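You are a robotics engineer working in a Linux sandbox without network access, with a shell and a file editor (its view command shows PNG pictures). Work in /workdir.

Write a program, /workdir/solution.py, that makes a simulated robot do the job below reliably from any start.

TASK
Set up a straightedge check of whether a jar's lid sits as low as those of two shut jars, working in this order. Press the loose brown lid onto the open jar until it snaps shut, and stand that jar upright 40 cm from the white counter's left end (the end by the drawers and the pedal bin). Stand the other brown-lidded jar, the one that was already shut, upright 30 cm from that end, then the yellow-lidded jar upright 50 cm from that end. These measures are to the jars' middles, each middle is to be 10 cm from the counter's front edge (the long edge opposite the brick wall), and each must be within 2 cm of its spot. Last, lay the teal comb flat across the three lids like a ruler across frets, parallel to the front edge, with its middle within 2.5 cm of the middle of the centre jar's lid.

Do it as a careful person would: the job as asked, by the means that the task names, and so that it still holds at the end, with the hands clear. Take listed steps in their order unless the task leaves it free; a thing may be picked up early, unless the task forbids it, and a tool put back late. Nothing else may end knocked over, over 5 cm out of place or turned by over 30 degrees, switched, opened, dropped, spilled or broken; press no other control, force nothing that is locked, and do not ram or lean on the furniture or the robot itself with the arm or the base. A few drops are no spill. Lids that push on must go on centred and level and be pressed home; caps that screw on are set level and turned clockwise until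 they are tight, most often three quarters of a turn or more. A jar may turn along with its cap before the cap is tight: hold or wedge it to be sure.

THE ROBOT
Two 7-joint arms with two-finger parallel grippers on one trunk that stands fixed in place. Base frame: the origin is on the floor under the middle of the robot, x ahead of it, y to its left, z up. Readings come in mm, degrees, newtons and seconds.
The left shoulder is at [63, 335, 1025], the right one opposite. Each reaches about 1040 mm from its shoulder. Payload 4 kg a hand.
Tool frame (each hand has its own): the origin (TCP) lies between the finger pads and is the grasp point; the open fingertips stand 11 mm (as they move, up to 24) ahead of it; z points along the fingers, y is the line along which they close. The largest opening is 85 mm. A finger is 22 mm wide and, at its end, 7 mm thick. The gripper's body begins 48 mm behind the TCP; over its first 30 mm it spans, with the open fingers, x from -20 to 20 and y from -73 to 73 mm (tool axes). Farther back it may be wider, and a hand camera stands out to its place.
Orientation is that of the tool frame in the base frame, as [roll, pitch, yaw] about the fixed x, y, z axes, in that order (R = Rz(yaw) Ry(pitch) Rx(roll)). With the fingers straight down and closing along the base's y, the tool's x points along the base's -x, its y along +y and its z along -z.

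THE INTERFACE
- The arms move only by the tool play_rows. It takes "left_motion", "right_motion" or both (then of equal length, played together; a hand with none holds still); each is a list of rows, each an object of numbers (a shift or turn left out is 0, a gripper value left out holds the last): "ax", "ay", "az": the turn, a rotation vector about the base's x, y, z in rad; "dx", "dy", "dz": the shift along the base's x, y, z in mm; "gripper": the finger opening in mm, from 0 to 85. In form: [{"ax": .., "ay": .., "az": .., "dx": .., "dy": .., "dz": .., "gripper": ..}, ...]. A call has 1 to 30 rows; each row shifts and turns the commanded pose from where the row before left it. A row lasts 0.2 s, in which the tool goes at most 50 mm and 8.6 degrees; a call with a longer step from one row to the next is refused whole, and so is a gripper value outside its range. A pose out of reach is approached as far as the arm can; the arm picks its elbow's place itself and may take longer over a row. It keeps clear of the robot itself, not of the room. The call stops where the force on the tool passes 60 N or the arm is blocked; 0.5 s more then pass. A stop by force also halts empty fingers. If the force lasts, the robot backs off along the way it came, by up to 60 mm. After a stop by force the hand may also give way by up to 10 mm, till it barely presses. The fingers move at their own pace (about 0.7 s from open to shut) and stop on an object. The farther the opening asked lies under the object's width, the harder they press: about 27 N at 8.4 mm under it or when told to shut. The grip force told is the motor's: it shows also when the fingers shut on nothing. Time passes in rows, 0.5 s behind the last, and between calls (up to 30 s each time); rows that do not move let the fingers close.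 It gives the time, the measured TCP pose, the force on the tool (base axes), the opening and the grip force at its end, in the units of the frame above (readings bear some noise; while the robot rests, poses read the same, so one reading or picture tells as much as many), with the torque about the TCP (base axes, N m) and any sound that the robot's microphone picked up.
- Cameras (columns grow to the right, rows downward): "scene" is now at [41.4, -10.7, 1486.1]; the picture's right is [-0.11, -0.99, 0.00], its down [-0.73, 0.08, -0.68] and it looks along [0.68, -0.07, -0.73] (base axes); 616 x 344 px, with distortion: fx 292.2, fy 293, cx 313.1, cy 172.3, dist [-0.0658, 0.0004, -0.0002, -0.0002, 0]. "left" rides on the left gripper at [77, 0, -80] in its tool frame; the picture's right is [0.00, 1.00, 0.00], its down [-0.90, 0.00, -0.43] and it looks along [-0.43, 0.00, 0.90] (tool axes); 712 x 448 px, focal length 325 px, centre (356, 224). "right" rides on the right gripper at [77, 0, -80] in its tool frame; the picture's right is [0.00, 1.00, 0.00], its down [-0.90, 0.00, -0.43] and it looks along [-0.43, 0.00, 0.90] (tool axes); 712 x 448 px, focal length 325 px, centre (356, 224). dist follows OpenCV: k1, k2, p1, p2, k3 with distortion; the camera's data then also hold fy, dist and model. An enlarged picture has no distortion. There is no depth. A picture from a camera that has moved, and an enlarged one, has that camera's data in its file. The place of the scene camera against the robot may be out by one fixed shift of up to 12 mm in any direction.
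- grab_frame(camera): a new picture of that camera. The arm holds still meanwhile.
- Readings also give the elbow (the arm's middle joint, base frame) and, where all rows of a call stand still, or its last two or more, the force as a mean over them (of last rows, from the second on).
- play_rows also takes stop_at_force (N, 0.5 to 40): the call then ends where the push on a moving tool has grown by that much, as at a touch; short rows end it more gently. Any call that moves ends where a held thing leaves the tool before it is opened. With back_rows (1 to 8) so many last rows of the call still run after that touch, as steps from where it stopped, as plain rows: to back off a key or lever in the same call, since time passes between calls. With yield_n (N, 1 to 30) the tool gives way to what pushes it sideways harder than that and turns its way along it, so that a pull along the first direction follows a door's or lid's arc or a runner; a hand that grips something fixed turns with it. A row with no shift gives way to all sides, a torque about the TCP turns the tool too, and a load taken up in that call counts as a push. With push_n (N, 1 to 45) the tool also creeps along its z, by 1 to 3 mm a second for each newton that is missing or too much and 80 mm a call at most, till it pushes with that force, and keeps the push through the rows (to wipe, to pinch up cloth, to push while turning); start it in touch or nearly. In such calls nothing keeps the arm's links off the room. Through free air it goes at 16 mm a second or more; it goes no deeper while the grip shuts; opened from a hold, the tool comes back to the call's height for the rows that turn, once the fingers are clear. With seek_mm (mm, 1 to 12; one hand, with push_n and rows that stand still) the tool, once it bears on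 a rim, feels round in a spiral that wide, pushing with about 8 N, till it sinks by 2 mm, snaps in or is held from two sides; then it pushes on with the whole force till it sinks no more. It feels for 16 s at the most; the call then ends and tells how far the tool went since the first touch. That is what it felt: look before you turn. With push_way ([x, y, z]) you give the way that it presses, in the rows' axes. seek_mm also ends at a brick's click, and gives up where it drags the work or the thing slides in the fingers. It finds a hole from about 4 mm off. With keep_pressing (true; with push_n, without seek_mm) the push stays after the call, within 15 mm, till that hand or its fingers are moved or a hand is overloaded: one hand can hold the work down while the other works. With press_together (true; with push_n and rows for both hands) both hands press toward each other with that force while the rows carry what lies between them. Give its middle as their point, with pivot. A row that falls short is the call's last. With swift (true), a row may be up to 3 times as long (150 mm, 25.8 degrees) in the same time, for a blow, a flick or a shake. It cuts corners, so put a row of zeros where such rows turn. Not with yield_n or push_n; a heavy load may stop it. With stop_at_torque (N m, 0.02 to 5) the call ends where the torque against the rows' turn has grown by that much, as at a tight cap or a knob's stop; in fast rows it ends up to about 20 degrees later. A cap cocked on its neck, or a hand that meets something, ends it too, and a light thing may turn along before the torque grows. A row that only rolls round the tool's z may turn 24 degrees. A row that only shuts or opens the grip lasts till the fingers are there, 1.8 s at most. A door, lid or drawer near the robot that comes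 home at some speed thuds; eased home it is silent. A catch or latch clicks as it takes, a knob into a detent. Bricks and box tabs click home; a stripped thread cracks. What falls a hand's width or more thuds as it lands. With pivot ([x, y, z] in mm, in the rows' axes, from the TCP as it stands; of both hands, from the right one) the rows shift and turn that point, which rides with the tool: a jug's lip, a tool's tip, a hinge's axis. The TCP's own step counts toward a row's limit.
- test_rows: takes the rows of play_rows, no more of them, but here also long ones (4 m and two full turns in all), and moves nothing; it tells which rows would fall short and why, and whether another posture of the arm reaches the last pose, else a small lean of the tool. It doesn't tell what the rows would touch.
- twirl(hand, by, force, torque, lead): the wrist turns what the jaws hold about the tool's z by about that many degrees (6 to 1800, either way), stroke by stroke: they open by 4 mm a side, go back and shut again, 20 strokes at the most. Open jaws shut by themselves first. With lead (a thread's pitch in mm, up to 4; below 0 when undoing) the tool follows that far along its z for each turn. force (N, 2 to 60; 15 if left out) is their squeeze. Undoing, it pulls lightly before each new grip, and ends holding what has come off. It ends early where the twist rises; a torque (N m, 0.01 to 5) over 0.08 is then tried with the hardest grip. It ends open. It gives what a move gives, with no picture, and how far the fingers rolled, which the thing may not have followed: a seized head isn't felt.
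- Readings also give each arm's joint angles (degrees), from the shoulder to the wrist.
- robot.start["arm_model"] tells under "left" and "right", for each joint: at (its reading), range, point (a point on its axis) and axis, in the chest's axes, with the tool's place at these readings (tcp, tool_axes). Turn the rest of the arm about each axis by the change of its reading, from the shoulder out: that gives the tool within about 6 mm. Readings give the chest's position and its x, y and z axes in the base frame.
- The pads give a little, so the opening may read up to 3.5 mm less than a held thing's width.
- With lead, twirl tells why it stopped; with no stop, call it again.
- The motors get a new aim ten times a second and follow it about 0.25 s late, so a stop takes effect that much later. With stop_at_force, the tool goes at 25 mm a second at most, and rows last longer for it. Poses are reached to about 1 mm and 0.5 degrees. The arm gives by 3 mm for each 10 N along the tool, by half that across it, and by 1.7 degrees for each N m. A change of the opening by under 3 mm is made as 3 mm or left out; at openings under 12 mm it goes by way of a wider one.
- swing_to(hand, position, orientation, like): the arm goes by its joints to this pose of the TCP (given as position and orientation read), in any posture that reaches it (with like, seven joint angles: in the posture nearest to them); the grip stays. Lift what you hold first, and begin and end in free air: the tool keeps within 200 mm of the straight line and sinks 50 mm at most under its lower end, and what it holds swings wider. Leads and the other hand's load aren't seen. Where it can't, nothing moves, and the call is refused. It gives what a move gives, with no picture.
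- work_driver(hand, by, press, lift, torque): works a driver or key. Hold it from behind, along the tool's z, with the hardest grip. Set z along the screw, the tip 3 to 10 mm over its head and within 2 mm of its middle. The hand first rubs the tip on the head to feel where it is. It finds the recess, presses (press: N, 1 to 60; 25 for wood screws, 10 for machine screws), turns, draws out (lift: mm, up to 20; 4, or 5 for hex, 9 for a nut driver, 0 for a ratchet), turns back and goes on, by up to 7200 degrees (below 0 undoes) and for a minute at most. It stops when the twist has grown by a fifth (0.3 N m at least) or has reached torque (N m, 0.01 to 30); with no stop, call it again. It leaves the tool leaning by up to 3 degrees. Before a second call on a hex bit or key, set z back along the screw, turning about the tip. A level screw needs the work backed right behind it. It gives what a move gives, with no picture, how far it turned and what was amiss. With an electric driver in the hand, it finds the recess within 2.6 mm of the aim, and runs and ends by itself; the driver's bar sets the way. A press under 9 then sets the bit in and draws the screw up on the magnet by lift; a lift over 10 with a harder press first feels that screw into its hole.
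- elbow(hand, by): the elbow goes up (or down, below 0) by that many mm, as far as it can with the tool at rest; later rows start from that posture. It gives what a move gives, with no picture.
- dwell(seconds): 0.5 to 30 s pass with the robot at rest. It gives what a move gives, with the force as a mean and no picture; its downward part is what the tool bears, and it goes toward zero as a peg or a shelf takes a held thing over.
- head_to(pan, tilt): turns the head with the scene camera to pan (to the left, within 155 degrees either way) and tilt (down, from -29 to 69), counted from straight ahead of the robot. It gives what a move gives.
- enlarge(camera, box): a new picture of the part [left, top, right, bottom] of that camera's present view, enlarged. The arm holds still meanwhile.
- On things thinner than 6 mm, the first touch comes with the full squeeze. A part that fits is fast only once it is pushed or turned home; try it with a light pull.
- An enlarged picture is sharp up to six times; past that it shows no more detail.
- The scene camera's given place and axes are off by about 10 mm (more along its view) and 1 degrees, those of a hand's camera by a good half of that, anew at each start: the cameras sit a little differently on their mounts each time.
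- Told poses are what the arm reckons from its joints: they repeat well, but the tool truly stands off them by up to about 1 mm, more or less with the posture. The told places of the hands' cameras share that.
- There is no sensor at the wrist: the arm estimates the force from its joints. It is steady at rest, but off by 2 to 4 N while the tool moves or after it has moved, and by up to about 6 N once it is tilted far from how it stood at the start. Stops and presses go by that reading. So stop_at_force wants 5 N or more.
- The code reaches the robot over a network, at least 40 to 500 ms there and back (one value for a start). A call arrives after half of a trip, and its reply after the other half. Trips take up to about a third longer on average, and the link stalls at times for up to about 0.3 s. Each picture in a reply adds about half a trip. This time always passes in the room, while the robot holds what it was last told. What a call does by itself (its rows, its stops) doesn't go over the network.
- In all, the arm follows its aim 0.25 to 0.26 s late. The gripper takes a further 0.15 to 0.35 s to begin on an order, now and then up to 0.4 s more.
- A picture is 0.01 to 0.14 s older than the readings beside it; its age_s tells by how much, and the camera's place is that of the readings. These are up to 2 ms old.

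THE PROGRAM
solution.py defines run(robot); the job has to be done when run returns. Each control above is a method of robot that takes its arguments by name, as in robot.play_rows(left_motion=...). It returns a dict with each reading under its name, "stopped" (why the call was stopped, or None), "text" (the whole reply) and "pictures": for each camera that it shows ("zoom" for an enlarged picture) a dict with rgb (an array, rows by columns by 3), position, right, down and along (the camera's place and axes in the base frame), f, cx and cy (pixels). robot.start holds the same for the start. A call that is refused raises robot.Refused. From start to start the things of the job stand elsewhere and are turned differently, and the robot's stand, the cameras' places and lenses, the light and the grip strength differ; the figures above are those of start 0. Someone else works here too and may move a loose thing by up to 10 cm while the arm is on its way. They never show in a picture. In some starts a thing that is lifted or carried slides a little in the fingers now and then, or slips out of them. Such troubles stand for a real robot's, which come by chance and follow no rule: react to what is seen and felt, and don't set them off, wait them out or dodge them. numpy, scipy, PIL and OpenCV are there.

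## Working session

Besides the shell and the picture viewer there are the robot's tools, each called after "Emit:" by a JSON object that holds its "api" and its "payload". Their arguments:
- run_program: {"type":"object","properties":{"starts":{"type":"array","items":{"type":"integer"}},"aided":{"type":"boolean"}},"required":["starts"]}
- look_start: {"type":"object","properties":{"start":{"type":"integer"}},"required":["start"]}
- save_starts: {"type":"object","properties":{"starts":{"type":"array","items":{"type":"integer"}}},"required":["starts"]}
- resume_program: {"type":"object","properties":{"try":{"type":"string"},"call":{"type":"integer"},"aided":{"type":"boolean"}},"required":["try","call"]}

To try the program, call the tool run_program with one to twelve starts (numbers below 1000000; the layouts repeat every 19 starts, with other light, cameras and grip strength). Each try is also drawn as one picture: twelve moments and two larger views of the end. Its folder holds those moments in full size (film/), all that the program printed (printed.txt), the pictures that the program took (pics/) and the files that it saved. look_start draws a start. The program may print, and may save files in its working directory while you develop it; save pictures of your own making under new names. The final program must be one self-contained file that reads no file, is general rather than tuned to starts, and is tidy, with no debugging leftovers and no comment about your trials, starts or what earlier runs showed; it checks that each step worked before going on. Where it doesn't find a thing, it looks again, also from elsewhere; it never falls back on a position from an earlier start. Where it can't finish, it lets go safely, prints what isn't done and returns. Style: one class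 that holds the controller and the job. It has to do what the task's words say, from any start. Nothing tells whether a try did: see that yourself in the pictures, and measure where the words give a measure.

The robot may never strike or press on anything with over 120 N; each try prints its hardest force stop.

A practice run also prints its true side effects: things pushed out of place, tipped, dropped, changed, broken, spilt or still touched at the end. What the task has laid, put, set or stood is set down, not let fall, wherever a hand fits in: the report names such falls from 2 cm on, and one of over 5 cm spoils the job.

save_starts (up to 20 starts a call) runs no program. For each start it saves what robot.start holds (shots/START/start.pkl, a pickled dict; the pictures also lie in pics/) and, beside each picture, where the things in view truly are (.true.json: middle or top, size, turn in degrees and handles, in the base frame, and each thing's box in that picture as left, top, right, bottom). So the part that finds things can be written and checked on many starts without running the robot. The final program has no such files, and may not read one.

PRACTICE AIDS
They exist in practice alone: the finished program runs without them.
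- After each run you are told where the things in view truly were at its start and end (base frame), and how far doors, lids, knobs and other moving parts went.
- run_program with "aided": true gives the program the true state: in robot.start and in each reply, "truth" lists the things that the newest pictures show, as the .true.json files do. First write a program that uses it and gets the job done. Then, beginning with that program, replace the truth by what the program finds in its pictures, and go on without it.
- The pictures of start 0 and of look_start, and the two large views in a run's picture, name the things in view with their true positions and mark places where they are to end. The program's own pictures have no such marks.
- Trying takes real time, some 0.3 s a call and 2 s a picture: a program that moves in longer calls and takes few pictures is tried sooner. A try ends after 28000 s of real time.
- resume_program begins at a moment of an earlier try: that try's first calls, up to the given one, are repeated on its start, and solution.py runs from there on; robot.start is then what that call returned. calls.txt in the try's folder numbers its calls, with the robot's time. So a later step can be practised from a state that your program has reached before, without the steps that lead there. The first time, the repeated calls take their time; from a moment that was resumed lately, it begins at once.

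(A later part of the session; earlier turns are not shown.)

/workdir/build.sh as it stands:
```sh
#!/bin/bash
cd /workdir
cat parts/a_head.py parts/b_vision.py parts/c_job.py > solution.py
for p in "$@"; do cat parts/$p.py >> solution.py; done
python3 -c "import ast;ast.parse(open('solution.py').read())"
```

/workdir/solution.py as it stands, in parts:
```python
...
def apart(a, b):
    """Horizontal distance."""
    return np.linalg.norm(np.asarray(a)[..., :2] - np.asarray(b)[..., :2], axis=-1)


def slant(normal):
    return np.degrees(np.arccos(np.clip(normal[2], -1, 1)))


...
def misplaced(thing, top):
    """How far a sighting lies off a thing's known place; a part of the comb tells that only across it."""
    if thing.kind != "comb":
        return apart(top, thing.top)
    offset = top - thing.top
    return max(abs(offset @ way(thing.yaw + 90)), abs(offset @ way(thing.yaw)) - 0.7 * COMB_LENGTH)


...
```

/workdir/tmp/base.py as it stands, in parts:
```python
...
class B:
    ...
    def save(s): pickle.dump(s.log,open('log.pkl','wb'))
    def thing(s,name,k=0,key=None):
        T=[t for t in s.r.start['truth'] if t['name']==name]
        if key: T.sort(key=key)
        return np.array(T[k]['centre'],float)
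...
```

```bash
cd /workdir && cat parts/b_vision.py; grep -n "misplaced" parts/c_job.py
```

```text
# ---------------------------------------------------------------- pictures

def make_view(picture):
    """A picture without distortion or colour cast, with its camera and its colour classes."""
    rgb, fy = picture["rgb"], picture.get("fy", picture["f"])
    if "dist" in picture:
        lens = np.array([[picture["f"], 0, picture["cx"]], [0, fy, picture["cy"]], [0, 0, 1]])
        rgb = cv2.undistort(rgb, lens, np.array(picture["dist"], float))
    sharp = rgb.astype(np.float32) + 2
    soft = cv2.GaussianBlur(sharp, (0, 0), 1.0)
    pixels = soft[::3, ::3].reshape(-1, 3)
    pixels = pixels[pixels[:, 2] >= np.percentile(pixels[:, 2], 70)]
    white = (np.median(pixels / pixels[:, 1:2], axis=0) * np.median(pixels[:, 1])).astype(np.float32)
    sharp, soft = sharp / white, soft / white
    light = soft[..., 1]
    red, warm = np.log(soft[..., 0] / light), np.log(light / soft[..., 2])
    axes = Rotation.from_matrix(np.column_stack([picture[k] for k in ("right", "down", "along")])).as_matrix()
    return SimpleNamespace(
        origin=np.array(picture["position"], float), axes=axes, focal=np.array([picture["f"], fy]),
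        centre=np.array([picture["cx"], picture["cy"]]), sharp=sharp, light=light,
        seen=rgb.max(axis=2) > 0,
        brown=(red > 0.11) & (warm > 0) & (warm < 0.3 + red) & (light < 0.85) & (light > 0.08),
        yellow=(warm > 0.45) & (warm >= 0.3 + red) & (red > -0.05) & (light > 0.25),
        teal=(red < -0.2) & (warm < 0.03 - 0.25 * red) & (light > 0.12),
        butter=np.clip(warm / 0.13, 0, 1) * (warm < 0.3) * (abs(red - 0.05) < 0.07) * (light > 0.2),
        pale=(abs(red) < 0.1) & (abs(warm) < 0.17) & (light > 0.42),
        plain=(abs(red) < 0.06) & (abs(warm) < 0.09) & (light > 0.42))


def remount(view, mount):
    """Corrects the camera's place and axes by a shift and a rotation vector in its own frame."""
    view.origin = view.origin + view.axes @ mount[:3]
    view.axes = view.axes @ Rotation.from_rotvec(mount[3:]).as_matrix()


def project(view, points):
    local = (points - view.origin) @ view.axes
    return view.centre + view.focal * local[..., :2] / np.maximum(local[..., 2:], 1e-3)


def rays_through(view, pixels):
    flat = (np.asarray(pixels, float) - view.centre) / view.focal
    return unit(np.column_stack([flat, np.ones(len(flat))]) @ view.axes.T)


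def onto_plane(view, rays, point, normal=UP):
    return view.origin + rays * (((point - view.origin) @ normal) / (rays @ normal))[..., None]


def at_level(view, point, z):
    """Slides a point along its line of sight to a height."""
    return onto_plane(view, point - view.origin, z * UP)


def sample(view, layer, points):
    """A layer of the picture at a two-dimensional array of points; 0 outside the picture."""
    pixels = np.clip(project(view, points), -1e4, 1e4).astype(np.float32)
    return cv2.remap(layer.astype(np.float32), pixels[..., 0], pixels[..., 1], cv2.INTER_LINEAR)


def level_grid(middle, z, half, step):
    line = np.arange(-half, half + step / 2, step)
    x, y = np.meshgrid(middle[0] + line, middle[1] + line, indexing="ij")
    return np.dstack([x, y, np.full_like(x, z)])


def annulus(inner, outer, step):
    line = np.arange(-np.ceil(outer / step), np.ceil(outer / step) + 1) * step
    radius = np.hypot(*np.meshgrid(line, line))
    kernel = np.clip((outer - radius) / step + 0.5, 0, 1) * np.clip((radius - inner) / step + 0.5, 0, 1)
    return (kernel / kernel.sum()).astype(np.float32)


def share(layer, seen, kernel):
    """Under the kernel at each place: the layer's mean over what is seen, and how much is seen."""
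    shown = cv2.filter2D(seen, -1, kernel, borderType=cv2.BORDER_CONSTANT)
    return cv2.filter2D(layer * seen, -1, kernel, borderType=cv2.BORDER_CONSTANT) / np.maximum(shown, 0.05), shown


def peaks(score, grid, least, spacing):
    """The best places of a score map, as (score, point)."""
    found, score = [], score.copy()
    while len(found) < 5 and score.max() > least:
        best = score.max()
        distance = apart(grid, grid[np.unravel_index(score.argmax(), score.shape)])
        weight = np.maximum(score - 0.93 * best, 0) * (distance < 8)
        found.append((float(best), np.tensordot(weight, grid, 2) / weight.sum()))
        score[distance < spacing] = 0
    return found


def fit_label(view, top, facing, colour):
    """A lid's top and normal from the outline of its round label, and the share of that outline that fits."""
    radius, middle, normal, tilt = LABEL_RADIUS[colour], top - LABEL_DEPTH * facing, facing, np.zeros(2)
    fine = view.sharp[..., 2] - (colour == "yellow") * view.sharp[..., 0]
    coarse = fine ** 3 if colour == "brown" else fine
    spokes, axes = np.array([way(a) for a in range(0, 360, 5)]), tipping(facing)
    for layer, span, blur in ((coarse, 10, 12), (coarse, 5, 8), (fine, 2.5, 3)):
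        radii = radius + np.arange(-span, span, 0.1)
        points = middle + (spokes @ tipping(normal).T)[:, None] * radii[:, None]
        fall = -gaussian_filter1d(sample(view, layer, points), blur, axis=1, order=1, mode="nearest")
        edge, steepness = fall.argmax(axis=1), fall.max(axis=1)
        good = (sample(view, view.seen & ~view.teal, points).min(axis=1) > 0.9) & (edge > 2) & (edge < len(radii) - 3)
        if good.any():
            good &= steepness > 0.15 * np.percentile(steepness[good], 75)
        if good.sum() < 20:
            return top, facing, 0.0
        rays = unit(points[np.arange(len(spokes)), edge][good] - view.origin)
        stiffness = 1.5 if good.mean() > 0.8 and span < 10 else 30

        def misfit(x):
            hits = onto_plane(view, rays, x[:3], axes @ np.r_[x[3:], 1])
            return np.r_[np.linalg.norm(hits - x[:3], axis=1) - radius, x[3:] * stiffness]

        fit = least_squares(misfit, np.r_[middle, tilt], loss="soft_l1", f_scale=0.3,
                            x_scale=[1, 1, 3, 0.05, 0.05], max_nfev=40)
        middle, tilt = fit.x[:3], fit.x[3:]
        normal = axes @ unit(np.r_[tilt, 1])
    return middle + LABEL_DEPTH * normal, normal, np.sum(abs(fit.fun[:-2]) < 0.5) / len(spokes)


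def find_lids(view, middle, half, heights, facing=UP):
    """Lids that face about this way, as coloured rings round a pale label. They are exact if the label shows well."""
    candidates, step, axes = [], 2.0, tipping(facing)
    for z in heights:
        grid = at_height(middle[:3], z) + level_grid((0, 0), 0, half + 50, step) @ axes.T
        seen = sample(view, view.seen & ~view.teal, grid)
        label = share(sample(view, view.pale, grid), seen, annulus(-5, 19, step))
        label = np.where(label[1] > 0.25, label[0], 0.6)
        for colour, inner in (("brown", 24), ("yellow", 26)):
            layer = sample(view, getattr(view, colour), grid)
            ring, shown = share(layer, seen, annulus(inner, 35, step))
            within, _ = share(layer, seen, annulus(-5, 21, step))
            around, _ = share(layer, seen, annulus(40, 48, step))
            score = (ring - 0.5 * within - 0.6 * around) * np.clip(label / 0.5, 0, 1) * (shown > 0.5)
            candidates += [(value, top, colour) for value, top in peaks(score, grid, 0.45, 50)]
    lids, ring = [], np.array([[30 * way(a) for a in range(0, 360, 10)]]) @ axes.T
    for value, top, colour in sorted(candidates, key=lambda c: -c[0]):
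        if all(apart(at_level(view, lid.top, top[2]), top) > 40 for lid in lids):
            label, normal, fitting = fit_label(view, top, facing, colour)
            if fitting > 0.8 and normal @ facing > 0.9:
                lids.append(SimpleNamespace(kind=colour, top=label, normal=normal, yaw=0.0, exact=True))
            elif (fitting > 0.35 or value > 0.6) and sample(view, view.seen, top + ring).mean() > 0.65:
                top = label if fitting > 0.35 else top
                lids.append(SimpleNamespace(kind=colour, top=top, normal=facing, yaw=0.0, exact=False))
    return lids


def find_leaning_lid(view, jar_top, counter):
    """The loose lid where it leans on the side of a jar."""
    for tilt, side in product((55, 40, 68), range(0, 360, 30)):
        facing = np.cos(np.radians(tilt)) * UP + np.sin(np.radians(tilt)) * way(side)
        for lid in find_lids(view, jar_top + 50 * way(side), 20, [counter + 35], facing):
            if lid.exact and lid.kind == "brown" and 20 < lid.top[2] - counter < 44:
                return [lid]
    return []


def fit_rim(view, top):
    """The middle of the open jar's rim near this point, and how plainly its round edge shows."""
    step = 0.3
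    grid = level_grid(top, top[2], 54, step)
    seen = cv2.erode(sample(view, view.seen & ~view.brown, grid), np.ones((9, 9)))
    light = np.log(np.maximum(sample(view, view.sharp.mean(axis=2), grid), 0.1))
    width = max(0.3, 0.6 * np.linalg.norm(top - view.origin) / view.focal[0]) / step
    rise = np.gradient(cv2.GaussianBlur(light, (0, 0), width))
    slope = (rise[0] + 1j * rise[1]) * width
    edges = slope ** 2 / (abs(slope) ** 2 + 0.012 ** 2)
    best = (0.0, top)
    for radius in JAR_RADIUS + np.array([-0.5, 0, 0.5]):
        ring = annulus(radius - 0.3, radius + 0.3, step)
        line = np.arange(len(ring)) - len(ring) // 2
        across = ring * np.exp(2j * np.arctan2(line[None], line[:, None]))
        shown = share(seen, seen, ring)[1]
        score = sum(cv2.filter2D(part(edges) * seen, -1, part(across), borderType=cv2.BORDER_CONSTANT)
                    for part in (np.real, np.imag)) / np.maximum(shown, 0.75)
        best = max([best] + peaks(score * (apart(grid, top) < 20), grid, 0.05, 100), key=lambda c: c[0])
    return best


def find_open_jar(view, middle, half, counter):
    """What looks like the open jar, a disc of body butter inside a rim; the best likeness first."""
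    step = 2.0
    grid = level_grid(middle, counter + RIM_HEIGHT - 12, half + 50, step)
    seen, butter = sample(view, view.seen, grid), sample(view, view.butter, grid)
    disc, shown = share(butter, seen, annulus(-5, 22, step))
    around, _ = share(butter, seen, annulus(38, 46, step))
    jars = []
    for fullness, point in peaks((disc - around) * (shown > 0.9), grid, 0.55, 50):
        plainness, top = fit_rim(view, at_level(view, point, counter + RIM_HEIGHT))
        if plainness > 0.45:
            jars.append(SimpleNamespace(kind="open", top=top, normal=UP, yaw=0.0, exact=True,
                                        likeness=fullness * plainness))
    return sorted(jars, key=lambda jar: -jar.likeness)


def find_comb(view, middle, half, heights):
    """The comb as a teal oblong of known size, lying flat at one of these heights or else aslant."""
    size = int(5 * view.focal[0] / max(view.origin[2] - max(heights), 60)) | 1
    teal = cv2.morphologyEx((view.teal & view.seen).astype(np.uint8), cv2.MORPH_OPEN, np.ones((2, 2)))
    teal = cv2.morphologyEx(teal, cv2.MORPH_CLOSE, np.ones((size, size)))
    outlines = cv2.findContours(teal, cv2.RETR_EXTERNAL, cv2.CHAIN_APPROX_NONE)[0]
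    clear = cv2.erode(view.seen.astype(np.uint8), np.ones((7, 7)), borderValue=0)
    near = cv2.dilate(teal, np.ones((2 * size + 1, 2 * size + 1)))
    for outline in sorted(outlines, key=cv2.contourArea, reverse=True)[:3]:
        hull = cv2.polylines(np.zeros_like(teal), [cv2.convexHull(outline)], True, 1)
        pixels = np.argwhere(hull & clear & near)[:, ::-1]
        if len(pixels) >= 60:
            comb = fit_comb(view, rays_through(view, pixels[::len(pixels) // 200 | 1]), heights)
            if comb and apart(comb.top, middle) < half:
                return [comb]
    return []


def fit_comb(view, rays, heights):
    """Fits the comb's oblong to the rays along its outline. It is exact if its length or its height is known."""
    def frame(x):
        return Rotation.from_euler("xyz", [x[5], x[4], x[2]], degrees=True).as_matrix()

    def local(x):
        top = np.r_[x[:2], x[3]]
        return (onto_plane(view, rays, top, frame(x)[:, 2]) - top) @ frame(x)

    def misfit(x):
        points = abs(local(x))
        return np.maximum(points[:, 0] - COMB_LENGTH / 2, points[:, 1] - COMB_WIDTH / 2 + 0.5)

    def badness(x):
        return np.mean(np.minimum(abs(misfit(x)), 5))

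    def ends_shown(x):
        points = local(x)
        points = points[abs(points[:, 1]) < 0.3 * COMB_WIDTH, 0]
        return sum(np.sum(abs(points - end * COMB_LENGTH / 2) < 3.5) >= 2 for end in (-1, 1))

    fits = []
    for z in heights:
        hits = onto_plane(view, rays, (z - 1) * UP)
        corners = cv2.boxPoints(cv2.minAreaRect(hits[:, :2].astype(np.float32))).astype(float)
        side = max(corners[1] - corners[0], corners[2] - corners[1], key=np.linalg.norm)
        if not 70 < np.linalg.norm(side) < 1.6 * COMB_LENGTH:
            continue
        for end in (-1, 1):
            start = corners.mean(axis=0) + end * (COMB_LENGTH * unit(side) - side) / 2
            fit = least_squares(lambda x: misfit(np.r_[x, z - 1, 0, 0]),
                                [*start, np.degrees(np.arctan2(side[1], side[0]))], loss="soft_l1", max_nfev=25)
            fits.append(np.r_[fit.x, z - 1, 0, 0])
    if not fits:
        return None
    best = min(fits, key=badness)
    if len(heights) > 1 and badness(best) > 1.3:
        starts = [np.r_[best[:3], np.mean(heights), pitch, 0] for pitch in (-20, 0, 20)]
        free = min((least_squares(lambda x: np.r_[misfit(x), x[5] / 3], start, loss="soft_l1", max_nfev=40).x
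                    for start in starts), key=badness)
        if badness(free) < 0.6 * badness(best) and min(heights) < free[3] < max(heights) and ends_shown(free) == 2:
            best = free
    if badness(best) > 2.2:
        return None
    return SimpleNamespace(kind="comb", top=np.r_[best[:2], best[3] + 1], normal=frame(best)[:, 2],
                           yaw=wrap(best[2], 180), exact=ends_shown(best) >= min(len(heights), 2))


def counter_edges(view, middle, half, z):
    """Points where the plain counter top ends in a step, with their outward normals."""
    step = 2.0
    grid = level_grid(middle, z, half, step)
    seen = cv2.erode(sample(view, view.seen, grid), np.ones((7, 7))) > 0.99
    plain = cv2.blur(sample(view, view.plain, grid), (3, 3))
    blue = cv2.GaussianBlur(np.log(np.maximum(sample(view, view.sharp[..., 2], grid), 0.05)), (0, 0), 1.0)
    fall = -np.dstack(np.gradient(blue))
    steep = np.linalg.norm(fall, axis=2)
    cells = np.argwhere(seen & (steep > 0.025))
    normals = unit(fall[cells[:, 0], cells[:, 1]])

    def beside(layer, by):
        return map_coordinates(layer, (cells + by * normals).T, order=1, mode="nearest")

    keep = (beside(steep, 0) >= np.maximum(beside(steep, 1), beside(steep, -1))) & (beside(plain, -4) > 0.6)
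    keep &= (beside(plain, -9) > 0.6) & (beside(blue, -6) > beside(blue, 6) + 0.08)
    return grid[cells[keep, 0], cells[keep, 1]], np.column_stack([normals[keep], np.zeros(keep.sum())])


def fit_corner(points, normals, yaws, near=None):
    """The corner of the front edge and the left end, and the front edge's yaw; None if they don't show."""
    def line(inward, allowed):
        offsets = points @ inward
        allowed = allowed & (normals @ inward < -0.94)
        if near is not None:
            allowed &= abs(offsets - near @ inward) < 75
        if not allowed.any():
            return 0.0, allowed
        bins = np.arange(offsets[allowed].min() - 6, offsets[allowed].max() + 8, 2)
        offset = bins[gaussian_filter1d(np.histogram(offsets[allowed], bins)[0].astype(float), 1).argmax()] + 1
        return offset, allowed & (abs(offsets - offset) < 4)

    best = None
    for yaw in yaws:
        depth, front = line(way(yaw + 90), points @ way(yaw + 90) > 0)
        behind = points @ way(yaw + 90) - depth
        length, end = line(way(yaw), (behind > 0) & (behind < 500))
        if front.sum() >= 80 and end.sum() >= 30 and (best is None or 2 * front.sum() + end.sum() > best[0]):
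            best = (2 * front.sum() + end.sum(), [yaw, length, depth], points[front], points[end])
    if best is None:
        return None
    _, start, front, end = best
    yaw, length, depth = least_squares(lambda x: np.r_[front @ way(x[0] + 90) - x[2], end @ way(x[0]) - x[1]],
                                       start, loss="soft_l1").x
    return length * way(yaw) + depth * way(yaw + 90), yaw


def fit_mount(views, counter, doubt):
    """A hand camera's offset on its mount and the counter's height, from lids seen in several views.

    The height is known beforehand to within doubt. Gives None where the views don't agree or too few show a lid.
    """
    marks, sights = [], []
    for number, view in enumerate(views):
        for lid in find_lids(view, *sight_area(view, counter), (counter + LID_HEIGHT, counter + SHUT_HEIGHT)):
            if lid.exact:
                rise = min((LID_HEIGHT, SHUT_HEIGHT), key=lambda h: abs(counter + h - lid.top[2]))
                top = at_level(view, lid.top, counter + rise)
                same = [i for i, (point, _) in enumerate(marks) if np.linalg.norm(point - top) < 30]
                if not same:
                    marks.append((top, rise))
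                sights.append((number, same[0] if same else len(marks) - 1, (lid.top - view.origin) @ view.axes))
    if not sights:
        return None
    numbers, which, local = (np.array(column) for column in zip(*sights))
    origins, axes = (np.array([getattr(views[n], key) for n in numbers]) for key in ("origin", "axes"))

    def misses(x):
        points = np.column_stack([x[7:].reshape(-1, 2), [x[6] + rise for _, rise in marks]])
        expected = np.einsum("ni,nij->nj", points[which] - origins, axes) - x[:3]
        miss = expected @ Rotation.from_rotvec(x[3:6]).as_matrix() - local
        far = np.sum(miss * unit(local), axis=1)
        return miss - far[:, None] * unit(local), far

    def misfit(x):
        across, far = misses(x)
        distance = np.linalg.norm(local, axis=1)
        return np.r_[(across / (0.4 + 0.002 * distance[:, None])).ravel(), far / (1e-4 * distance ** 2),
                     x[:3] / 6, x[3:6] / 0.012, (x[6] - counter) / doubt]

    start = np.r_[np.zeros(6), counter, np.ravel([point[:2] for point, _ in marks])]
    x = least_squares(misfit, start, loss="soft_l1", x_scale="jac").x
    good = np.linalg.norm(misses(x)[0], axis=1) < 2.5
    return (x[:6], x[6]) if np.bincount(which[good], minlength=1).max() >= 4 else None


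def sight_area(view, counter):
    """The middle and half width of the part of the counter that a hand camera shows."""
    return onto_plane(view, view.axes[:, 2], counter * UP), min(1.1 * (view.origin[2] - counter), 340)

622:            if misplaced(thing, top) < leeway or slant(thing.normal) > 6:
651:                still_steep = min(slant(thing.normal), slant(sighting.normal)) > 35 and misplaced(thing, top) < 8
655:                elif misplaced(thing, top) > 12:
```

```bash
cd /workdir && python3 - <<'E'
import glob,re,numpy as np
E=[]
for f in sorted(glob.glob('runs/0[123]*/printed.txt')):
    for l in open(f):
        m=re.search(r'resight True.*err\((\S+) (\S+) (\S+) yaw',l)
        if m: E.append((np.hypot(float(m[1]),float(m[2])),f))
E.sort(reverse=True); print(len(E),[(round(e,1),f[5:17]) for e,f in E[:8]])
p='parts/c_job.py'; s=open(p).read()
old='''            if misplaced(thing, top) < leeway or slant(thing.normal) > 6:
'''
new='''            moved = misplaced(thing, top) > leeway or found.exact and apart(top, thing.top) > 20
            if not moved or slant(thing.normal) > 6:
'''
assert s.count(old)==1
open(p,'w').write(s.replace(old,new))
E
./build.sh && awk 'length>120' solution.py; md5sum solution.py; cp solution.py tmp/final_v7.py; mkdir -p tmp/parts_v7 && cp parts/*.py tmp/parts_v7/
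```

```text
57 [(np.float64(2.6), '014_start18/'), (np.float64(2.6), '013_start8/p'), (np.float64(2.5), '015_start15/'), (np.float64(2.3), '018_start29/'), (np.float64(2.0), '018_start37/'), (np.float64(2.0), '012_start6/p'), (np.float64(1.8), '030_start157'), (np.float64(1.7), '012_start4/p')]
ef3ae3bfd20b29e9127c146795b491d3  solution.py
```

Emit:
{"api": "run_program", "payload": {"starts": [185,186,187,188,189,190,191,192,193,194,195,196]}}

```text
start 185: the program ran to its end; ended at 242 s after 148 calls; force stops 0; side effects: none; picture: runs/038_start185/film.png
truly, at the start (base frame, mm): body butter jar middle [438.0, 85.0, 925.0], turned -45.0 degrees; counter front strip top [594.0, -57.0, 900.0], turned -45.0 degrees; body butter jar middle [665.0, -226.0, 925.0], turned -45.0 degrees; clay mask jar middle [750.0, -127.0, 925.0], turned -45.0 degrees; comb middle [643.0, 9.0, 902.0], turned -45.0 degrees; lid middle [368.0, 156.0, 905.0], turned -45.0 degrees; lid middle [665.0, -226.0, 948.0], turned -45.0 degrees; kitchen scale tare button middle [526.0, 243.0, 919.0], slid to -0.0 (shut 0.0, open 2.0); lid middle [750.0, -127.0, 948.0], turned -45.0 degrees; kitchen scale middle [548.0, 343.0, 909.0], turned -45.0 degrees
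truly, at the end (base frame, mm): body butter jar middle [567.0, -74.0, 925.0], turned -44.0 degrees; body butter jar middle [495.0, -3.0, 925.0], turned -45.0 degrees; clay mask jar middle [635.0, -143.0, 925.0], turned -45.0 degrees; comb middle [568.0, -73.0, 955.0], turned -45.0 degrees; lid middle [567.0, -74.0, 948.0], turned -44.0 degrees; kitchen scale middle [548.0, 343.0, 909.0], turned -45.0 degrees; kitchen scale tare button middle [526.0, 243.0, 919.0], slid to -0.0 (shut 0.0, open 2.0); spray bottle trigger middle [674.0, 541.0, 1125.0], turned to -0.0 degrees (shut 0.0, open 20.0)
truly, parts that move: kitchen scale tare button slides from 0 (shut) to 2 (open) mm: -0 at the start, -0 to -0 on the way, -0 at the end; spray bottle trigger turns from 0 (shut) to 20 (open) degrees: -0 at the start, -0 to -0 on the way, -0 at the end; outlet switch turns from -12 (shut) to 12 (open) degrees: -12 at the start, -12 to -12 on the way, -12 at the end; second drawer slides from 0 (shut) to 485 (open) mm: 0 at the start, 0 to 0 on the way, 0 at the end
Shutting the open jar.
Standing the centre jar.
Standing the brown jar.
Standing the yellow jar.
Laying the comb.
Done: the lid is shut, the three jars stand in their row and the comb lies across them.

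start 186: the program ran to its end; ended at 224 s after 163 calls; force stops 0; side effects: none; picture: runs/038_start186/film.png
truly, at the start (base frame, mm): body butter jar middle [474.0, 49.0, 925.0], turned -45.0 degrees; counter front strip top [629.0, -92.0, 900.0], turned -45.0 degrees; body butter jar middle [700.0, -262.0, 925.0], turned -45.0 degrees; clay mask jar middle [785.0, -163.0, 925.0], turned -45.0 degrees; comb middle [680.0, -9.0, 902.0], turned -45.0 degrees; lid middle [403.0, 120.0, 905.0], turned -45.0 degrees; kitchen scale tare button middle [561.0, 208.0, 919.0], slid to -0.0 (shut 0.0, open 2.0); lid middle [700.0, -262.0, 948.0], turned -45.0 degrees; kitchen scale middle [583.0, 308.0, 909.0], turned -45.0 degrees; lid middle [785.0, -163.0, 948.0], turned -45.0 degrees
truly, at the end (base frame, mm): body butter jar middle [601.0, -107.0, 925.0], turned -44.0 degrees; counter front strip top [629.0, -92.0, 900.0], turned -45.0 degrees; body butter jar middle [531.0, -36.0, 925.0], turned -45.0 degrees; clay mask jar middle [672.0, -178.0, 925.0], turned -45.0 degrees; comb middle [602.0, -108.0, 955.0], turned -45.0 degrees; lid middle [601.0, -107.0, 948.0], turned -44.0 degrees; kitchen scale middle [583.0, 308.0, 909.0], turned -45.0 degrees; spray bottle trigger middle [709.0, 505.0, 1125.0], turned to -0.0 degrees (shut 0.0, open 20.0); kitchen scale tare button middle [561.0, 208.0, 919.0], slid to -0.0 (shut 0.0, open 2.0)
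truly, parts that move: kitchen scale tare button slides from 0 (shut) to 2 (open) mm: -0 at the start, -0 to -0 on the way, -0 at the end; spray bottle trigger turns from 0 (shut) to 20 (open) degrees: -0 at the start, -0 to -0 on the way, -0 at the end; outlet switch turns from -12 (shut) to 12 (open) degrees: -12 at the start, -12 to -12 on the way, -12 at the end; top drawer slides from 0 (shut) to 485 (open) mm: -0 at the start, -0 to -0 on the way, -0 at the end; second drawer slides from 0 (shut) to 485 (open) mm: 0 at the start, 0 to 0 on the way, 0 at the end
Shutting the open jar.
Standing the centre jar.
Standing the brown jar.
Standing the yellow jar.
Laying the comb.
Done: the lid is shut, the three jars stand in their row and the comb lies across them.

start 187: the program ran to its end; ended at 227 s after 148 calls; force stops 0; side effects: none; picture: runs/038_start187/film.png
truly, at the start (base frame, mm): body butter jar middle [424.0, 116.0, 925.0], turned 54.0 degrees; counter front strip top [559.0, -21.0, 900.0], turned -45.0 degrees; body butter jar middle [629.0, -191.0, 925.0], turned -45.0 degrees; clay mask jar middle [714.0, -92.0, 925.0], turned -45.0 degrees; comb middle [601.0, 50.0, 902.0], turned -45.0 degrees; lid middle [332.0, 191.0, 905.0], turned -45.0 degrees; kitchen scale tare button middle [491.0, 279.0, 919.0], slid to -0.0 (shut 0.0, open 2.0); lid middle [629.0, -191.0, 948.0], turned -45.0 degrees; kitchen scale middle [513.0, 379.0, 909.0], turned -45.0 degrees; lid middle [714.0, -92.0, 948.0], turned -45.0 degrees
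truly, at the end (base frame, mm): body butter jar middle [529.0, -36.0, 925.0], turned 54.0 degrees; body butter jar middle [460.0, 35.0, 925.0], turned -45.0 degrees; clay mask jar middle [600.0, -107.0, 925.0], turned -45.0 degrees; comb middle [529.0, -38.0, 955.0], turned -45.0 degrees; lid middle [529.0, -36.0, 948.0], turned -45.0 degrees; kitchen scale middle [513.0, 379.0, 909.0], turned -45.0 degrees; kitchen scale tare button middle [491.0, 279.0, 919.0], slid to -0.0 (shut 0.0, open 2.0); spray bottle trigger middle [638.0, 576.0, 1125.0], turned to -0.0 degrees (shut 0.0, open 20.0); spray bottle middle [668.0, 555.0, 1035.0], turned -35.0 degrees
truly, parts that move: kitchen scale tare button slides from 0 (shut) to 2 (open) mm: -0 at the start, -0 to -0 on the way, -0 at the end; spray bottle trigger turns from 0 (shut) to 20 (open) degrees: -0 at the start, -0 to -0 on the way, -0 at the end; outlet switch turns from -12 (shut) to 12 (open) degrees: -12 at the start, -12 to -12 on the way, -12 at the end; second drawer slides from 0 (shut) to 485 (open) mm: 0 at the start, 0 to 0 on the way, 0 at the end
Shutting the open jar.
Standing the centre jar.
Standing the brown jar.
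Standing the yellow jar.
Laying the comb.
Done: the lid is shut, the three jars stand in their row and the comb lies across them.

start 188: the program ran to its end; ended at 269 s after 151 calls; force stops 0; side effects: none; picture: runs/038_start188/film.png
truly, at the start (base frame, mm): body butter jar middle [368.0, 85.0, 925.0], turned -45.0 degrees; counter front strip top [523.0, -57.0, 900.0], turned -45.0 degrees; body butter jar middle [594.0, -226.0, 925.0], turned -45.0 degrees; clay mask jar middle [679.0, -127.0, 925.0], turned -45.0 degrees; comb middle [547.0, 24.0, 902.0], turned -45.0 degrees; lid middle [297.0, 156.0, 905.0], turned -45.0 degrees; kitchen scale tare button middle [455.0, 243.0, 919.0], slid to -0.0 (shut 0.0, open 2.0); lid middle [594.0, -226.0, 948.0], turned -45.0 degrees; kitchen scale middle [477.0, 343.0, 909.0], turned -45.0 degrees; hand mirror middle [601.0, 241.0, 906.0], turned 48.0 degrees; lid middle [679.0, -127.0, 948.0], turned -45.0 degrees; spray bottle trigger middle [603.0, 541.0, 1125.0], turned to -0.0 degrees (shut 0.0, open 20.0); spray bottle middle [633.0, 520.0, 1035.0], turned -35.0 degrees; sponge middle [746.0, 407.0, 916.0]
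truly, at the end (base frame, mm): body butter jar middle [495.0, -72.0, 925.0], turned -39.0 degrees; body butter jar middle [423.0, 0.0, 925.0], turned -45.0 degrees; clay mask jar middle [565.0, -142.0, 925.0], turned -45.0 degrees; comb middle [494.0, -71.0, 955.0], turned -45.0 degrees; lid middle [495.0, -72.0, 948.0], turned 0.0 degrees; kitchen scale middle [477.0, 343.0, 909.0], turned -45.0 degrees; spray bottle trigger middle [603.0, 541.0, 1125.0], turned to -0.0 degrees (shut 0.0, open 20.0); kitchen scale tare button middle [455.0, 243.0, 919.0], slid to -0.0 (shut 0.0, open 2.0); spray bottle middle [633.0, 520.0, 1035.0], turned -35.0 degrees
truly, parts that move: kitchen scale tare button slides from 0 (shut) to 2 (open) mm: -0 at the start, -0 to -0 on the way, -0 at the end; spray bottle trigger turns from 0 (shut) to 20 (open) degrees: -0 at the start, -0 to -0 on the way, -0 at the end; outlet switch turns from -12 (shut) to 12 (open) degrees: -12 at the start, -12 to -12 on the way, -12 at the end
Shutting the open jar.
Standing the centre jar.
Standing the brown jar.
Standing the yellow jar.
Laying the comb.
Done: the lid is shut, the three jars stand in their row and the comb lies across them.

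start 189: the program ran to its end; ended at 286 s after 151 calls; force stops 0; side effects: none; picture: runs/038_start189/film.png
truly, at the start (base frame, mm): body butter jar middle [368.0, 85.0, 925.0], turned -45.0 degrees; counter front strip top [523.0, -56.0, 900.0], turned -45.0 degrees; body butter jar middle [594.0, -226.0, 925.0], turned -45.0 degrees; clay mask jar middle [679.0, -127.0, 925.0], turned -45.0 degrees; comb middle [563.0, 17.0, 902.0], turned -45.0 degrees; lid middle [297.0, 156.0, 905.0], turned -45.0 degrees; lid middle [594.0, -226.0, 948.0], turned -45.0 degrees; lid middle [679.0, -127.0, 948.0], turned -45.0 degrees; kitchen scale tare button middle [455.0, 243.0, 919.0], slid to -0.0 (shut 0.0, open 2.0); kitchen scale middle [477.0, 343.0, 909.0], turned -45.0 degrees; hand mirror middle [601.0, 241.0, 906.0], turned 48.0 degrees
truly, at the end (base frame, mm): body butter jar middle [494.0, -72.0, 925.0], turned -45.0 degrees; body butter jar middle [422.0, -3.0, 925.0], turned -45.0 degrees; clay mask jar middle [566.0, -141.0, 925.0], turned -45.0 degrees; comb middle [495.0, -71.0, 955.0], turned -45.0 degrees; lid middle [494.0, -72.0, 948.0], turned -45.0 degrees; kitchen scale middle [477.0, 343.0, 909.0], turned -45.0 degrees; spray bottle trigger middle [603.0, 541.0, 1125.0], turned to -0.0 degrees (shut 0.0, open 20.0); kitchen scale tare button middle [455.0, 243.0, 919.0], slid to -0.0 (shut 0.0, open 2.0); spray bottle middle [633.0, 520.0, 1035.0], turned -35.0 degrees
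truly, parts that move: kitchen scale tare button slides from 0 (shut) to 2 (open) mm: -0 at the start, -0 to -0 on the way, -0 at the end; spray bottle trigger turns from 0 (shut) to 20 (open) degrees: -0 at the start, -0 to -0 on the way, -0 at the end; outlet switch turns from -12 (shut) to 12 (open) degrees: -12 at the start, -12 to -12 on the way, -12 at the end
Shutting the open jar.
Standing the centre jar.
Standing the brown jar.
Standing the yellow jar.
Laying the comb.
Done: the lid is shut, the three jars stand in their row and the comb lies across them.

start 190: the program ran to its end; ended at 210 s after 155 calls; force stops 0; side effects: none; picture: runs/038_start190/film.png
truly, at the start (base frame, mm): body butter jar middle [446.0, 95.0, 925.0], turned 80.0 degrees; counter front strip top [594.0, -57.0, 900.0], turned -45.0 degrees; body butter jar middle [665.0, -226.0, 925.0], turned -45.0 degrees; clay mask jar middle [750.0, -127.0, 925.0], turned -45.0 degrees; comb middle [636.0, 28.0, 902.0], turned -45.0 degrees; lid middle [368.0, 156.0, 905.0], turned -45.0 degrees; kitchen scale tare button middle [526.0, 243.0, 919.0], slid to -0.0 (shut 0.0, open 2.0); kitchen scale middle [548.0, 343.0, 909.0], turned -45.0 degrees; lid middle [665.0, -226.0, 948.0], turned -45.0 degrees
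truly, at the end (base frame, mm): body butter jar middle [565.0, -73.0, 925.0], turned 79.0 degrees; body butter jar middle [495.0, -2.0, 925.0], turned -45.0 degrees; clay mask jar middle [636.0, -143.0, 925.0], turned -45.0 degrees; comb middle [565.0, -72.0, 955.0], turned -45.0 degrees; lid middle [565.0, -73.0, 948.0], turned -41.0 degrees; kitchen scale middle [548.0, 343.0, 909.0], turned -45.0 degrees; kitchen scale tare button middle [526.0, 243.0, 919.0], slid to -0.0 (shut 0.0, open 2.0); spray bottle trigger middle [674.0, 541.0, 1125.0], turned to -0.0 degrees (shut 0.0, open 20.0)
truly, parts that move: kitchen scale tare button slides from 0 (shut) to 2 (open) mm: -0 at the start, -0 to -0 on the way, -0 at the end; spray bottle trigger turns from 0 (shut) to 20 (open) degrees: -0 at the start, -0 to -0 on the way, -0 at the end; outlet switch turns from -12 (shut) to 12 (open) degrees: -12 at the start, -12 to -12 on the way, -12 at the end; second drawer slides from 0 (shut) to 485 (open) mm: 0 at the start, 0 to 0 on the way, 0 at the end
Shutting the open jar.
Standing the centre jar.
Standing the brown jar.
Standing the yellow jar.
Laying the comb.
Done: the lid is shut, the three jars stand in their row and the comb lies across them.

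start 191: the program ran to its end; ended at 206 s after 149 calls; force stops 0; side effects: none; picture: runs/038_start191/film.png
truly, at the start (base frame, mm): body butter jar middle [438.0, 85.0, 925.0], turned -45.0 degrees; counter front strip top [594.0, -57.0, 900.0], turned -45.0 degrees; body butter jar middle [665.0, -226.0, 925.0], turned -45.0 degrees; clay mask jar middle [750.0, -127.0, 925.0], turned -45.0 degrees; comb middle [642.0, 11.0, 902.0], turned -45.0 degrees; lid middle [368.0, 156.0, 905.0], turned -45.0 degrees; kitchen scale tare button middle [526.0, 243.0, 919.0], slid to -0.0 (shut 0.0, open 2.0); kitchen scale middle [548.0, 343.0, 909.0], turned -45.0 degrees; hand mirror middle [672.0, 241.0, 906.0], turned 48.0 degrees; spray bottle trigger middle [674.0, 541.0, 1125.0], turned to -0.0 degrees (shut 0.0, open 20.0); lid middle [665.0, -226.0, 948.0], turned -45.0 degrees
truly, at the end (base frame, mm): body butter jar middle [565.0, -73.0, 925.0], turned -44.0 degrees; body butter jar middle [494.0, -2.0, 925.0], turned -45.0 degrees; clay mask jar middle [636.0, -143.0, 925.0], turned -45.0 degrees; comb middle [566.0, -73.0, 955.0], turned -45.0 degrees; lid middle [565.0, -73.0, 948.0], turned -43.0 degrees; kitchen scale middle [548.0, 343.0, 909.0], turned -45.0 degrees; kitchen scale tare button middle [526.0, 243.0, 919.0], slid to -0.0 (shut 0.0, open 2.0); spray bottle trigger middle [674.0, 541.0, 1125.0], turned to -0.0 degrees (shut 0.0, open 20.0)
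truly, parts that move: kitchen scale tare button slides from 0 (shut) to 2 (open) mm: -0 at the start, -0 to -0 on the way, -0 at the end; spray bottle trigger turns from 0 (shut) to 20 (open) degrees: -0 at the start, -0 to -0 on the way, -0 at the end; outlet switch turns from -12 (shut) to 12 (open) degrees: -12 at the start, -12 to -12 on the way, -12 at the end; second drawer slides from 0 (shut) to 485 (open) mm: 0 at the start, 0 to 0 on the way, 0 at the end
Shutting the open jar.
Standing the centre jar.
Standing the brown jar.
Standing the yellow jar.
Laying the comb.
Done: the lid is shut, the three jars stand in their row and the comb lies across them.

start 192: the program ran to its end; ended at 209 s after 150 calls; force stops 0; side effects: none; picture: runs/038_start192/film.png
truly, at the start (base frame, mm): body butter jar middle [438.0, 85.0, 925.0], turned -45.0 degrees; counter front strip top [594.0, -56.0, 900.0], turned -45.0 degrees; body butter jar middle [665.0, -226.0, 925.0], turned -45.0 degrees; clay mask jar middle [750.0, -127.0, 925.0], turned -45.0 degrees; comb middle [659.0, 26.0, 902.0], turned -45.0 degrees; lid middle [368.0, 156.0, 905.0], turned -45.0 degrees; kitchen scale tare button middle [526.0, 243.0, 919.0], slid to -0.0 (shut 0.0, open 2.0); kitchen scale middle [548.0, 343.0, 909.0], turned -45.0 degrees; hand mirror middle [672.0, 241.0, 906.0], turned 48.0 degrees; lid middle [665.0, -226.0, 948.0], turned -45.0 degrees
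truly, at the end (base frame, mm): body butter jar middle [566.0, -71.0, 925.0], turned -42.0 degrees; body butter jar middle [493.0, -1.0, 925.0], turned -45.0 degrees; clay mask jar middle [636.0, -142.0, 925.0], turned -45.0 degrees; comb middle [568.0, -70.0, 955.0], turned -45.0 degrees; lid middle [566.0, -71.0, 948.0], turned -42.0 degrees; kitchen scale middle [548.0, 343.0, 909.0], turned -45.0 degrees; kitchen scale tare button middle [526.0, 243.0, 919.0], slid to -0.0 (shut 0.0, open 2.0); spray bottle trigger middle [673.0, 541.0, 1125.0], turned to -0.0 degrees (shut 0.0, open 20.0)
truly, parts that move: kitchen scale tare button slides from 0 (shut) to 2 (open) mm: -0 at the start, -0 to -0 on the way, -0 at the end; spray bottle trigger turns from 0 (shut) to 20 (open) degrees: -0 at the start, -0 to -0 on the way, -0 at the end; second drawer slides from 0 (shut) to 485 (open) mm: 0 at the start, 0 to 0 on the way, 0 at the end
Shutting the open jar.
Standing the centre jar.
Standing the brown jar.
Standing the yellow jar.
Laying the comb.
Done: the lid is shut, the three jars stand in their row and the comb lies across them.

start 193: the program ran to its end; ended at 216 s after 149 calls; force stops 0; side effects: none; picture: runs/038_start193/film.png
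truly, at the start (base frame, mm): body butter jar middle [476.0, 66.0, 925.0], turned 123.0 degrees; counter front strip top [629.0, -92.0, 900.0], turned -45.0 degrees; body butter jar middle [700.0, -261.0, 925.0], turned -45.0 degrees; clay mask jar middle [785.0, -162.0, 925.0], turned -45.0 degrees; comb middle [672.0, -7.0, 902.0], turned -45.0 degrees; lid middle [403.0, 120.0, 905.0], turned -45.0 degrees; kitchen scale tare button middle [561.0, 208.0, 919.0], slid to -0.0 (shut 0.0, open 2.0); kitchen scale middle [583.0, 308.0, 909.0], turned -45.0 degrees; hand mirror middle [707.0, 206.0, 906.0], turned 48.0 degrees
truly, at the end (base frame, mm): body butter jar middle [601.0, -107.0, 925.0], turned 125.0 degrees; body butter jar middle [532.0, -37.0, 925.0], turned -45.0 degrees; clay mask jar middle [672.0, -177.0, 925.0], turned -45.0 degrees; comb middle [601.0, -106.0, 955.0], turned -46.0 degrees; lid middle [601.0, -107.0, 948.0], turned -45.0 degrees; kitchen scale middle [583.0, 308.0, 909.0], turned -45.0 degrees; spray bottle trigger middle [709.0, 506.0, 1125.0], turned to -0.0 degrees (shut 0.0, open 20.0)
truly, parts that move: kitchen scale tare button slides from 0 (shut) to 2 (open) mm: -0 at the start, -0 to -0 on the way, -0 at the end; spray bottle trigger turns from 0 (shut) to 20 (open) degrees: -0 at the start, -0 to -0 on the way, -0 at the end; outlet switch turns from -12 (shut) to 12 (open) degrees: -12 at the start, -12 to -12 on the way, -12 at the end; top drawer slides from 0 (shut) to 485 (open) mm: -0 at the start, -0 to -0 on the way, -0 at the end; second drawer slides from 0 (shut) to 485 (open) mm: 0 at the start, 0 to 0 on the way, 0 at the end
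Shutting the open jar.
Standing the centre jar.
Standing the brown jar.
Standing the yellow jar.
Laying the comb.
Done: the lid is shut, the three jars stand in their row and the comb lies across them.

start 194: the program ran to its end; ended at 197 s after 149 calls; force stops 0; side effects: none; picture: runs/038_start194/film.png
truly, at the start (base frame, mm): body butter jar middle [474.0, 120.0, 925.0], turned -45.0 degrees; counter front strip top [629.0, -21.0, 900.0], turned -45.0 degrees; body butter jar middle [700.0, -191.0, 925.0], turned -45.0 degrees; clay mask jar middle [785.0, -92.0, 925.0], turned -45.0 degrees; comb middle [665.0, 75.0, 902.0], turned -45.0 degrees; lid middle [403.0, 191.0, 905.0], turned -45.0 degrees; kitchen scale tare button middle [561.0, 279.0, 919.0], slid to -0.0 (shut 0.0, open 2.0); kitchen scale middle [583.0, 379.0, 909.0], turned -45.0 degrees; hand mirror middle [707.0, 276.0, 906.0], turned 48.0 degrees; lid middle [700.0, -191.0, 948.0], turned -45.0 degrees
truly, at the end (base frame, mm): body butter jar middle [601.0, -36.0, 925.0], turned -43.0 degrees; body butter jar middle [529.0, 35.0, 925.0], turned -44.0 degrees; clay mask jar middle [671.0, -108.0, 925.0], turned -45.0 degrees; comb middle [603.0, -35.0, 955.0], turned -45.0 degrees; lid middle [601.0, -36.0, 948.0], turned -43.0 degrees; kitchen scale middle [583.0, 379.0, 909.0], turned -45.0 degrees; kitchen scale tare button middle [561.0, 279.0, 919.0], slid to -0.0 (shut 0.0, open 2.0); spray bottle trigger middle [709.0, 576.0, 1125.0], turned to -0.0 degrees (shut 0.0, open 20.0)
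truly, parts that move: kitchen scale tare button slides from 0 (shut) to 2 (open) mm: -0 at the start, -0 to -0 on the way, -0 at the end; spray bottle trigger turns from 0 (shut) to 20 (open) degrees: -0 at the start, -0 to -0 on the way, -0 at the end; outlet switch turns from -12 (shut) to 12 (open) degrees: -12 at the start, -12 to -12 on the way, -12 at the end; second drawer slides from 0 (shut) to 485 (open) mm: 0 at the start, 0 to 0 on the way, 0 at the end
Shutting the open jar.
Standing the centre jar.
Standing the brown jar.
Standing the yellow jar.
Laying the comb.
Done: the lid is shut, the three jars stand in their row and the comb lies across them.

start 195: the program ran to its end; ended at 222 s after 148 calls; force stops 0; side effects: none; picture: runs/038_start195/film.png
truly, at the start (base frame, mm): body butter jar middle [403.0, 120.0, 925.0], turned -45.0 degrees; counter front strip top [559.0, -21.0, 900.0], turned -45.0 degrees; body butter jar middle [629.0, -191.0, 925.0], turned -45.0 degrees; clay mask jar middle [714.0, -92.0, 925.0], turned -45.0 degrees; comb middle [616.0, 52.0, 902.0], turned -45.0 degrees; lid middle [332.0, 191.0, 905.0], turned -45.0 degrees; lid middle [629.0, -191.0, 948.0], turned -45.0 degrees; kitchen scale tare button middle [491.0, 279.0, 919.0], slid to -0.0 (shut 0.0, open 2.0); lid middle [714.0, -92.0, 948.0], turned -45.0 degrees; kitchen scale middle [513.0, 379.0, 909.0], turned -45.0 degrees; hand mirror middle [636.0, 276.0, 906.0], turned 48.0 degrees
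truly, at the end (base frame, mm): body butter jar middle [529.0, -36.0, 925.0], turned -45.0 degrees; body butter jar middle [459.0, 35.0, 925.0], turned -45.0 degrees; clay mask jar middle [600.0, -106.0, 925.0], turned -45.0 degrees; comb middle [531.0, -36.0, 955.0], turned -45.0 degrees; lid middle [529.0, -36.0, 948.0], turned -45.0 degrees; kitchen scale middle [513.0, 379.0, 909.0], turned -45.0 degrees; kitchen scale tare button middle [491.0, 279.0, 919.0], slid to -0.0 (shut 0.0, open 2.0); spray bottle trigger middle [638.0, 576.0, 1125.0], turned to -0.0 degrees (shut 0.0, open 20.0); spray bottle middle [668.0, 555.0, 1035.0], turned -35.0 degrees
truly, parts that move: kitchen scale tare button slides from 0 (shut) to 2 (open) mm: -0 at the start, -0 to -0 on the way, -0 at the end; spray bottle trigger turns from 0 (shut) to 20 (open) degrees: -0 at the start, -0 to -0 on the way, -0 at the end; outlet switch turns from -12 (shut) to 12 (open) degrees: -12 at the start, -12 to -12 on the way, -12 at the end; second drawer slides from 0 (shut) to 485 (open) mm: 0 at the start, 0 to 0 on the way, 0 at the end
Shutting the open jar.
Standing the centre jar.
Standing the brown jar.
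Standing the yellow jar.
Laying the comb.
Done: the lid is shut, the three jars stand in their row and the comb lies across them.

start 196: the program ran to its end; ended at 231 s after 148 calls; force stops 0; side effects: none; picture: runs/038_start196/film.png
truly, at the start (base frame, mm): body butter jar middle [443.0, 103.0, 925.0], turned 132.0 degrees; counter front strip top [594.0, -56.0, 900.0], turned -45.0 degrees; body butter jar middle [665.0, -226.0, 925.0], turned -45.0 degrees; clay mask jar middle [750.0, -127.0, 925.0], turned -45.0 degrees; comb middle [640.0, 46.0, 902.0], turned -45.0 degrees; lid middle [368.0, 156.0, 905.0], turned -45.0 degrees; lid middle [665.0, -226.0, 948.0], turned -45.0 degrees; kitchen scale tare button middle [526.0, 243.0, 919.0], slid to -0.0 (shut 0.0, open 2.0); lid middle [750.0, -127.0, 948.0], turned -45.0 degrees; kitchen scale middle [548.0, 343.0, 909.0], turned -45.0 degrees
truly, at the end (base frame, mm): body butter jar middle [567.0, -72.0, 925.0], turned 133.0 degrees; body butter jar middle [492.0, 0.0, 925.0], turned -45.0 degrees; clay mask jar middle [636.0, -143.0, 925.0], turned -45.0 degrees; comb middle [567.0, -72.0, 955.0], turned -45.0 degrees; lid middle [567.0, -72.0, 948.0], turned -45.0 degrees; kitchen scale middle [548.0, 343.0, 909.0], turned -45.0 degrees; kitchen scale tare button middle [526.0, 243.0, 919.0], slid to -0.0 (shut 0.0, open 2.0); spray bottle trigger middle [673.0, 541.0, 1125.0], turned to -0.0 degrees (shut 0.0, open 20.0)
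truly, parts that move: kitchen scale tare button slides from 0 (shut) to 2 (open) mm: -0 at the start, -0 to -0 on the way, -0 at the end; spray bottle trigger turns from 0 (shut) to 20 (open) degrees: -0 at the start, -0 to -0 on the way, -0 at the end; outlet switch turns from -12 (shut) to 12 (open) degrees: -12 at the start, -12 to -12 on the way, -12 at the end; second drawer slides from 0 (shut) to 485 (open) mm: 0 at the start, 0 to 0 on the way, 0 at the end
Shutting the open jar.
Standing the centre jar.
Standing the brown jar.
Standing the yellow jar.
Laying the comb.
Done: the lid is shut, the three jars stand in their row and the comb lies across them.
```

```bash
cd /workdir && python3 - <<'E'
import numpy as np
D={185:((594,-57),(567,-74),(495,-3),(635,-143),(568,-73)),186:((629,-92),(601,-107),(531,-36),(672,-178),(602,-108)),
187:((559,-21),(529,-36),(460,35),(600,-107),(529,-38)),188:((523,-57),(495,-72),(423,0),(565,-142),(494,-71)),
189:((523,-56),(494,-72),(422,-3),(566,-141),(495,-71)),190:((594,-57),(565,-73),(495,-2),(636,-143),(565,-72)),
191:((594,-57),(565,-73),(494,-2),(636,-143),(566,-73)),192:((594,-56),(566,-71),(493,-1),(636,-142),(568,-70)),
193:((629,-92),(601,-107),(532,-37),(672,-177),(601,-106)),194:((629,-21),(601,-36),(529,35),(671,-108),(603,-35)),
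195:((559,-21),(529,-36),(459,35),(600,-106),(531,-36)),196:((594,-56),(567,-72),(492,0),(636,-143),(567,-72))}
n=np.linalg.norm
print(np.max([[n(c-S-(-28,-14)),n(b-S-(-99,56)),n(y-S-(42,-85)),n(K-c)] for v in D.values() for S,c,b,y,K in [map(np.array,v)]],axis=0))
from PIL import Image
import glob
f=sorted(glob.glob('runs/038_start186/pics/*.png'))[16:]
W=Image.new('RGB',(6*267,((len(f)+5)//6)*168))
for i,p in enumerate(f): W.paste(Image.open(p).resize((267,168)),(i%6*267,i//6*168))
W.save('tmp/m186.png')
E
md5sum solution.py runs/038_start196/solution.py; grep -nE "open\(|pickle|truth|import " solution.py; grep -c "^class " solution.py; python3 -m pyflakes solution.py 2>&1 | head -5
```

```text
[3.16227766 3.60555128 2.         2.23606798]
ef3ae3bfd20b29e9127c146795b491d3  solution.py
ef3ae3bfd20b29e9127c146795b491d3  runs/038_start196/solution.py
8:from contextlib import suppress
9:from itertools import permutations, product
10:from types import SimpleNamespace
12:import cv2
13:import numpy as np
14:from scipy.ndimage import distance_transform_edt, gaussian_filter1d, map_coordinates
15:from scipy.optimize import least_squares
16:from scipy.spatial.transform import Rotation
1
python3.13: No module named pyflakes
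```

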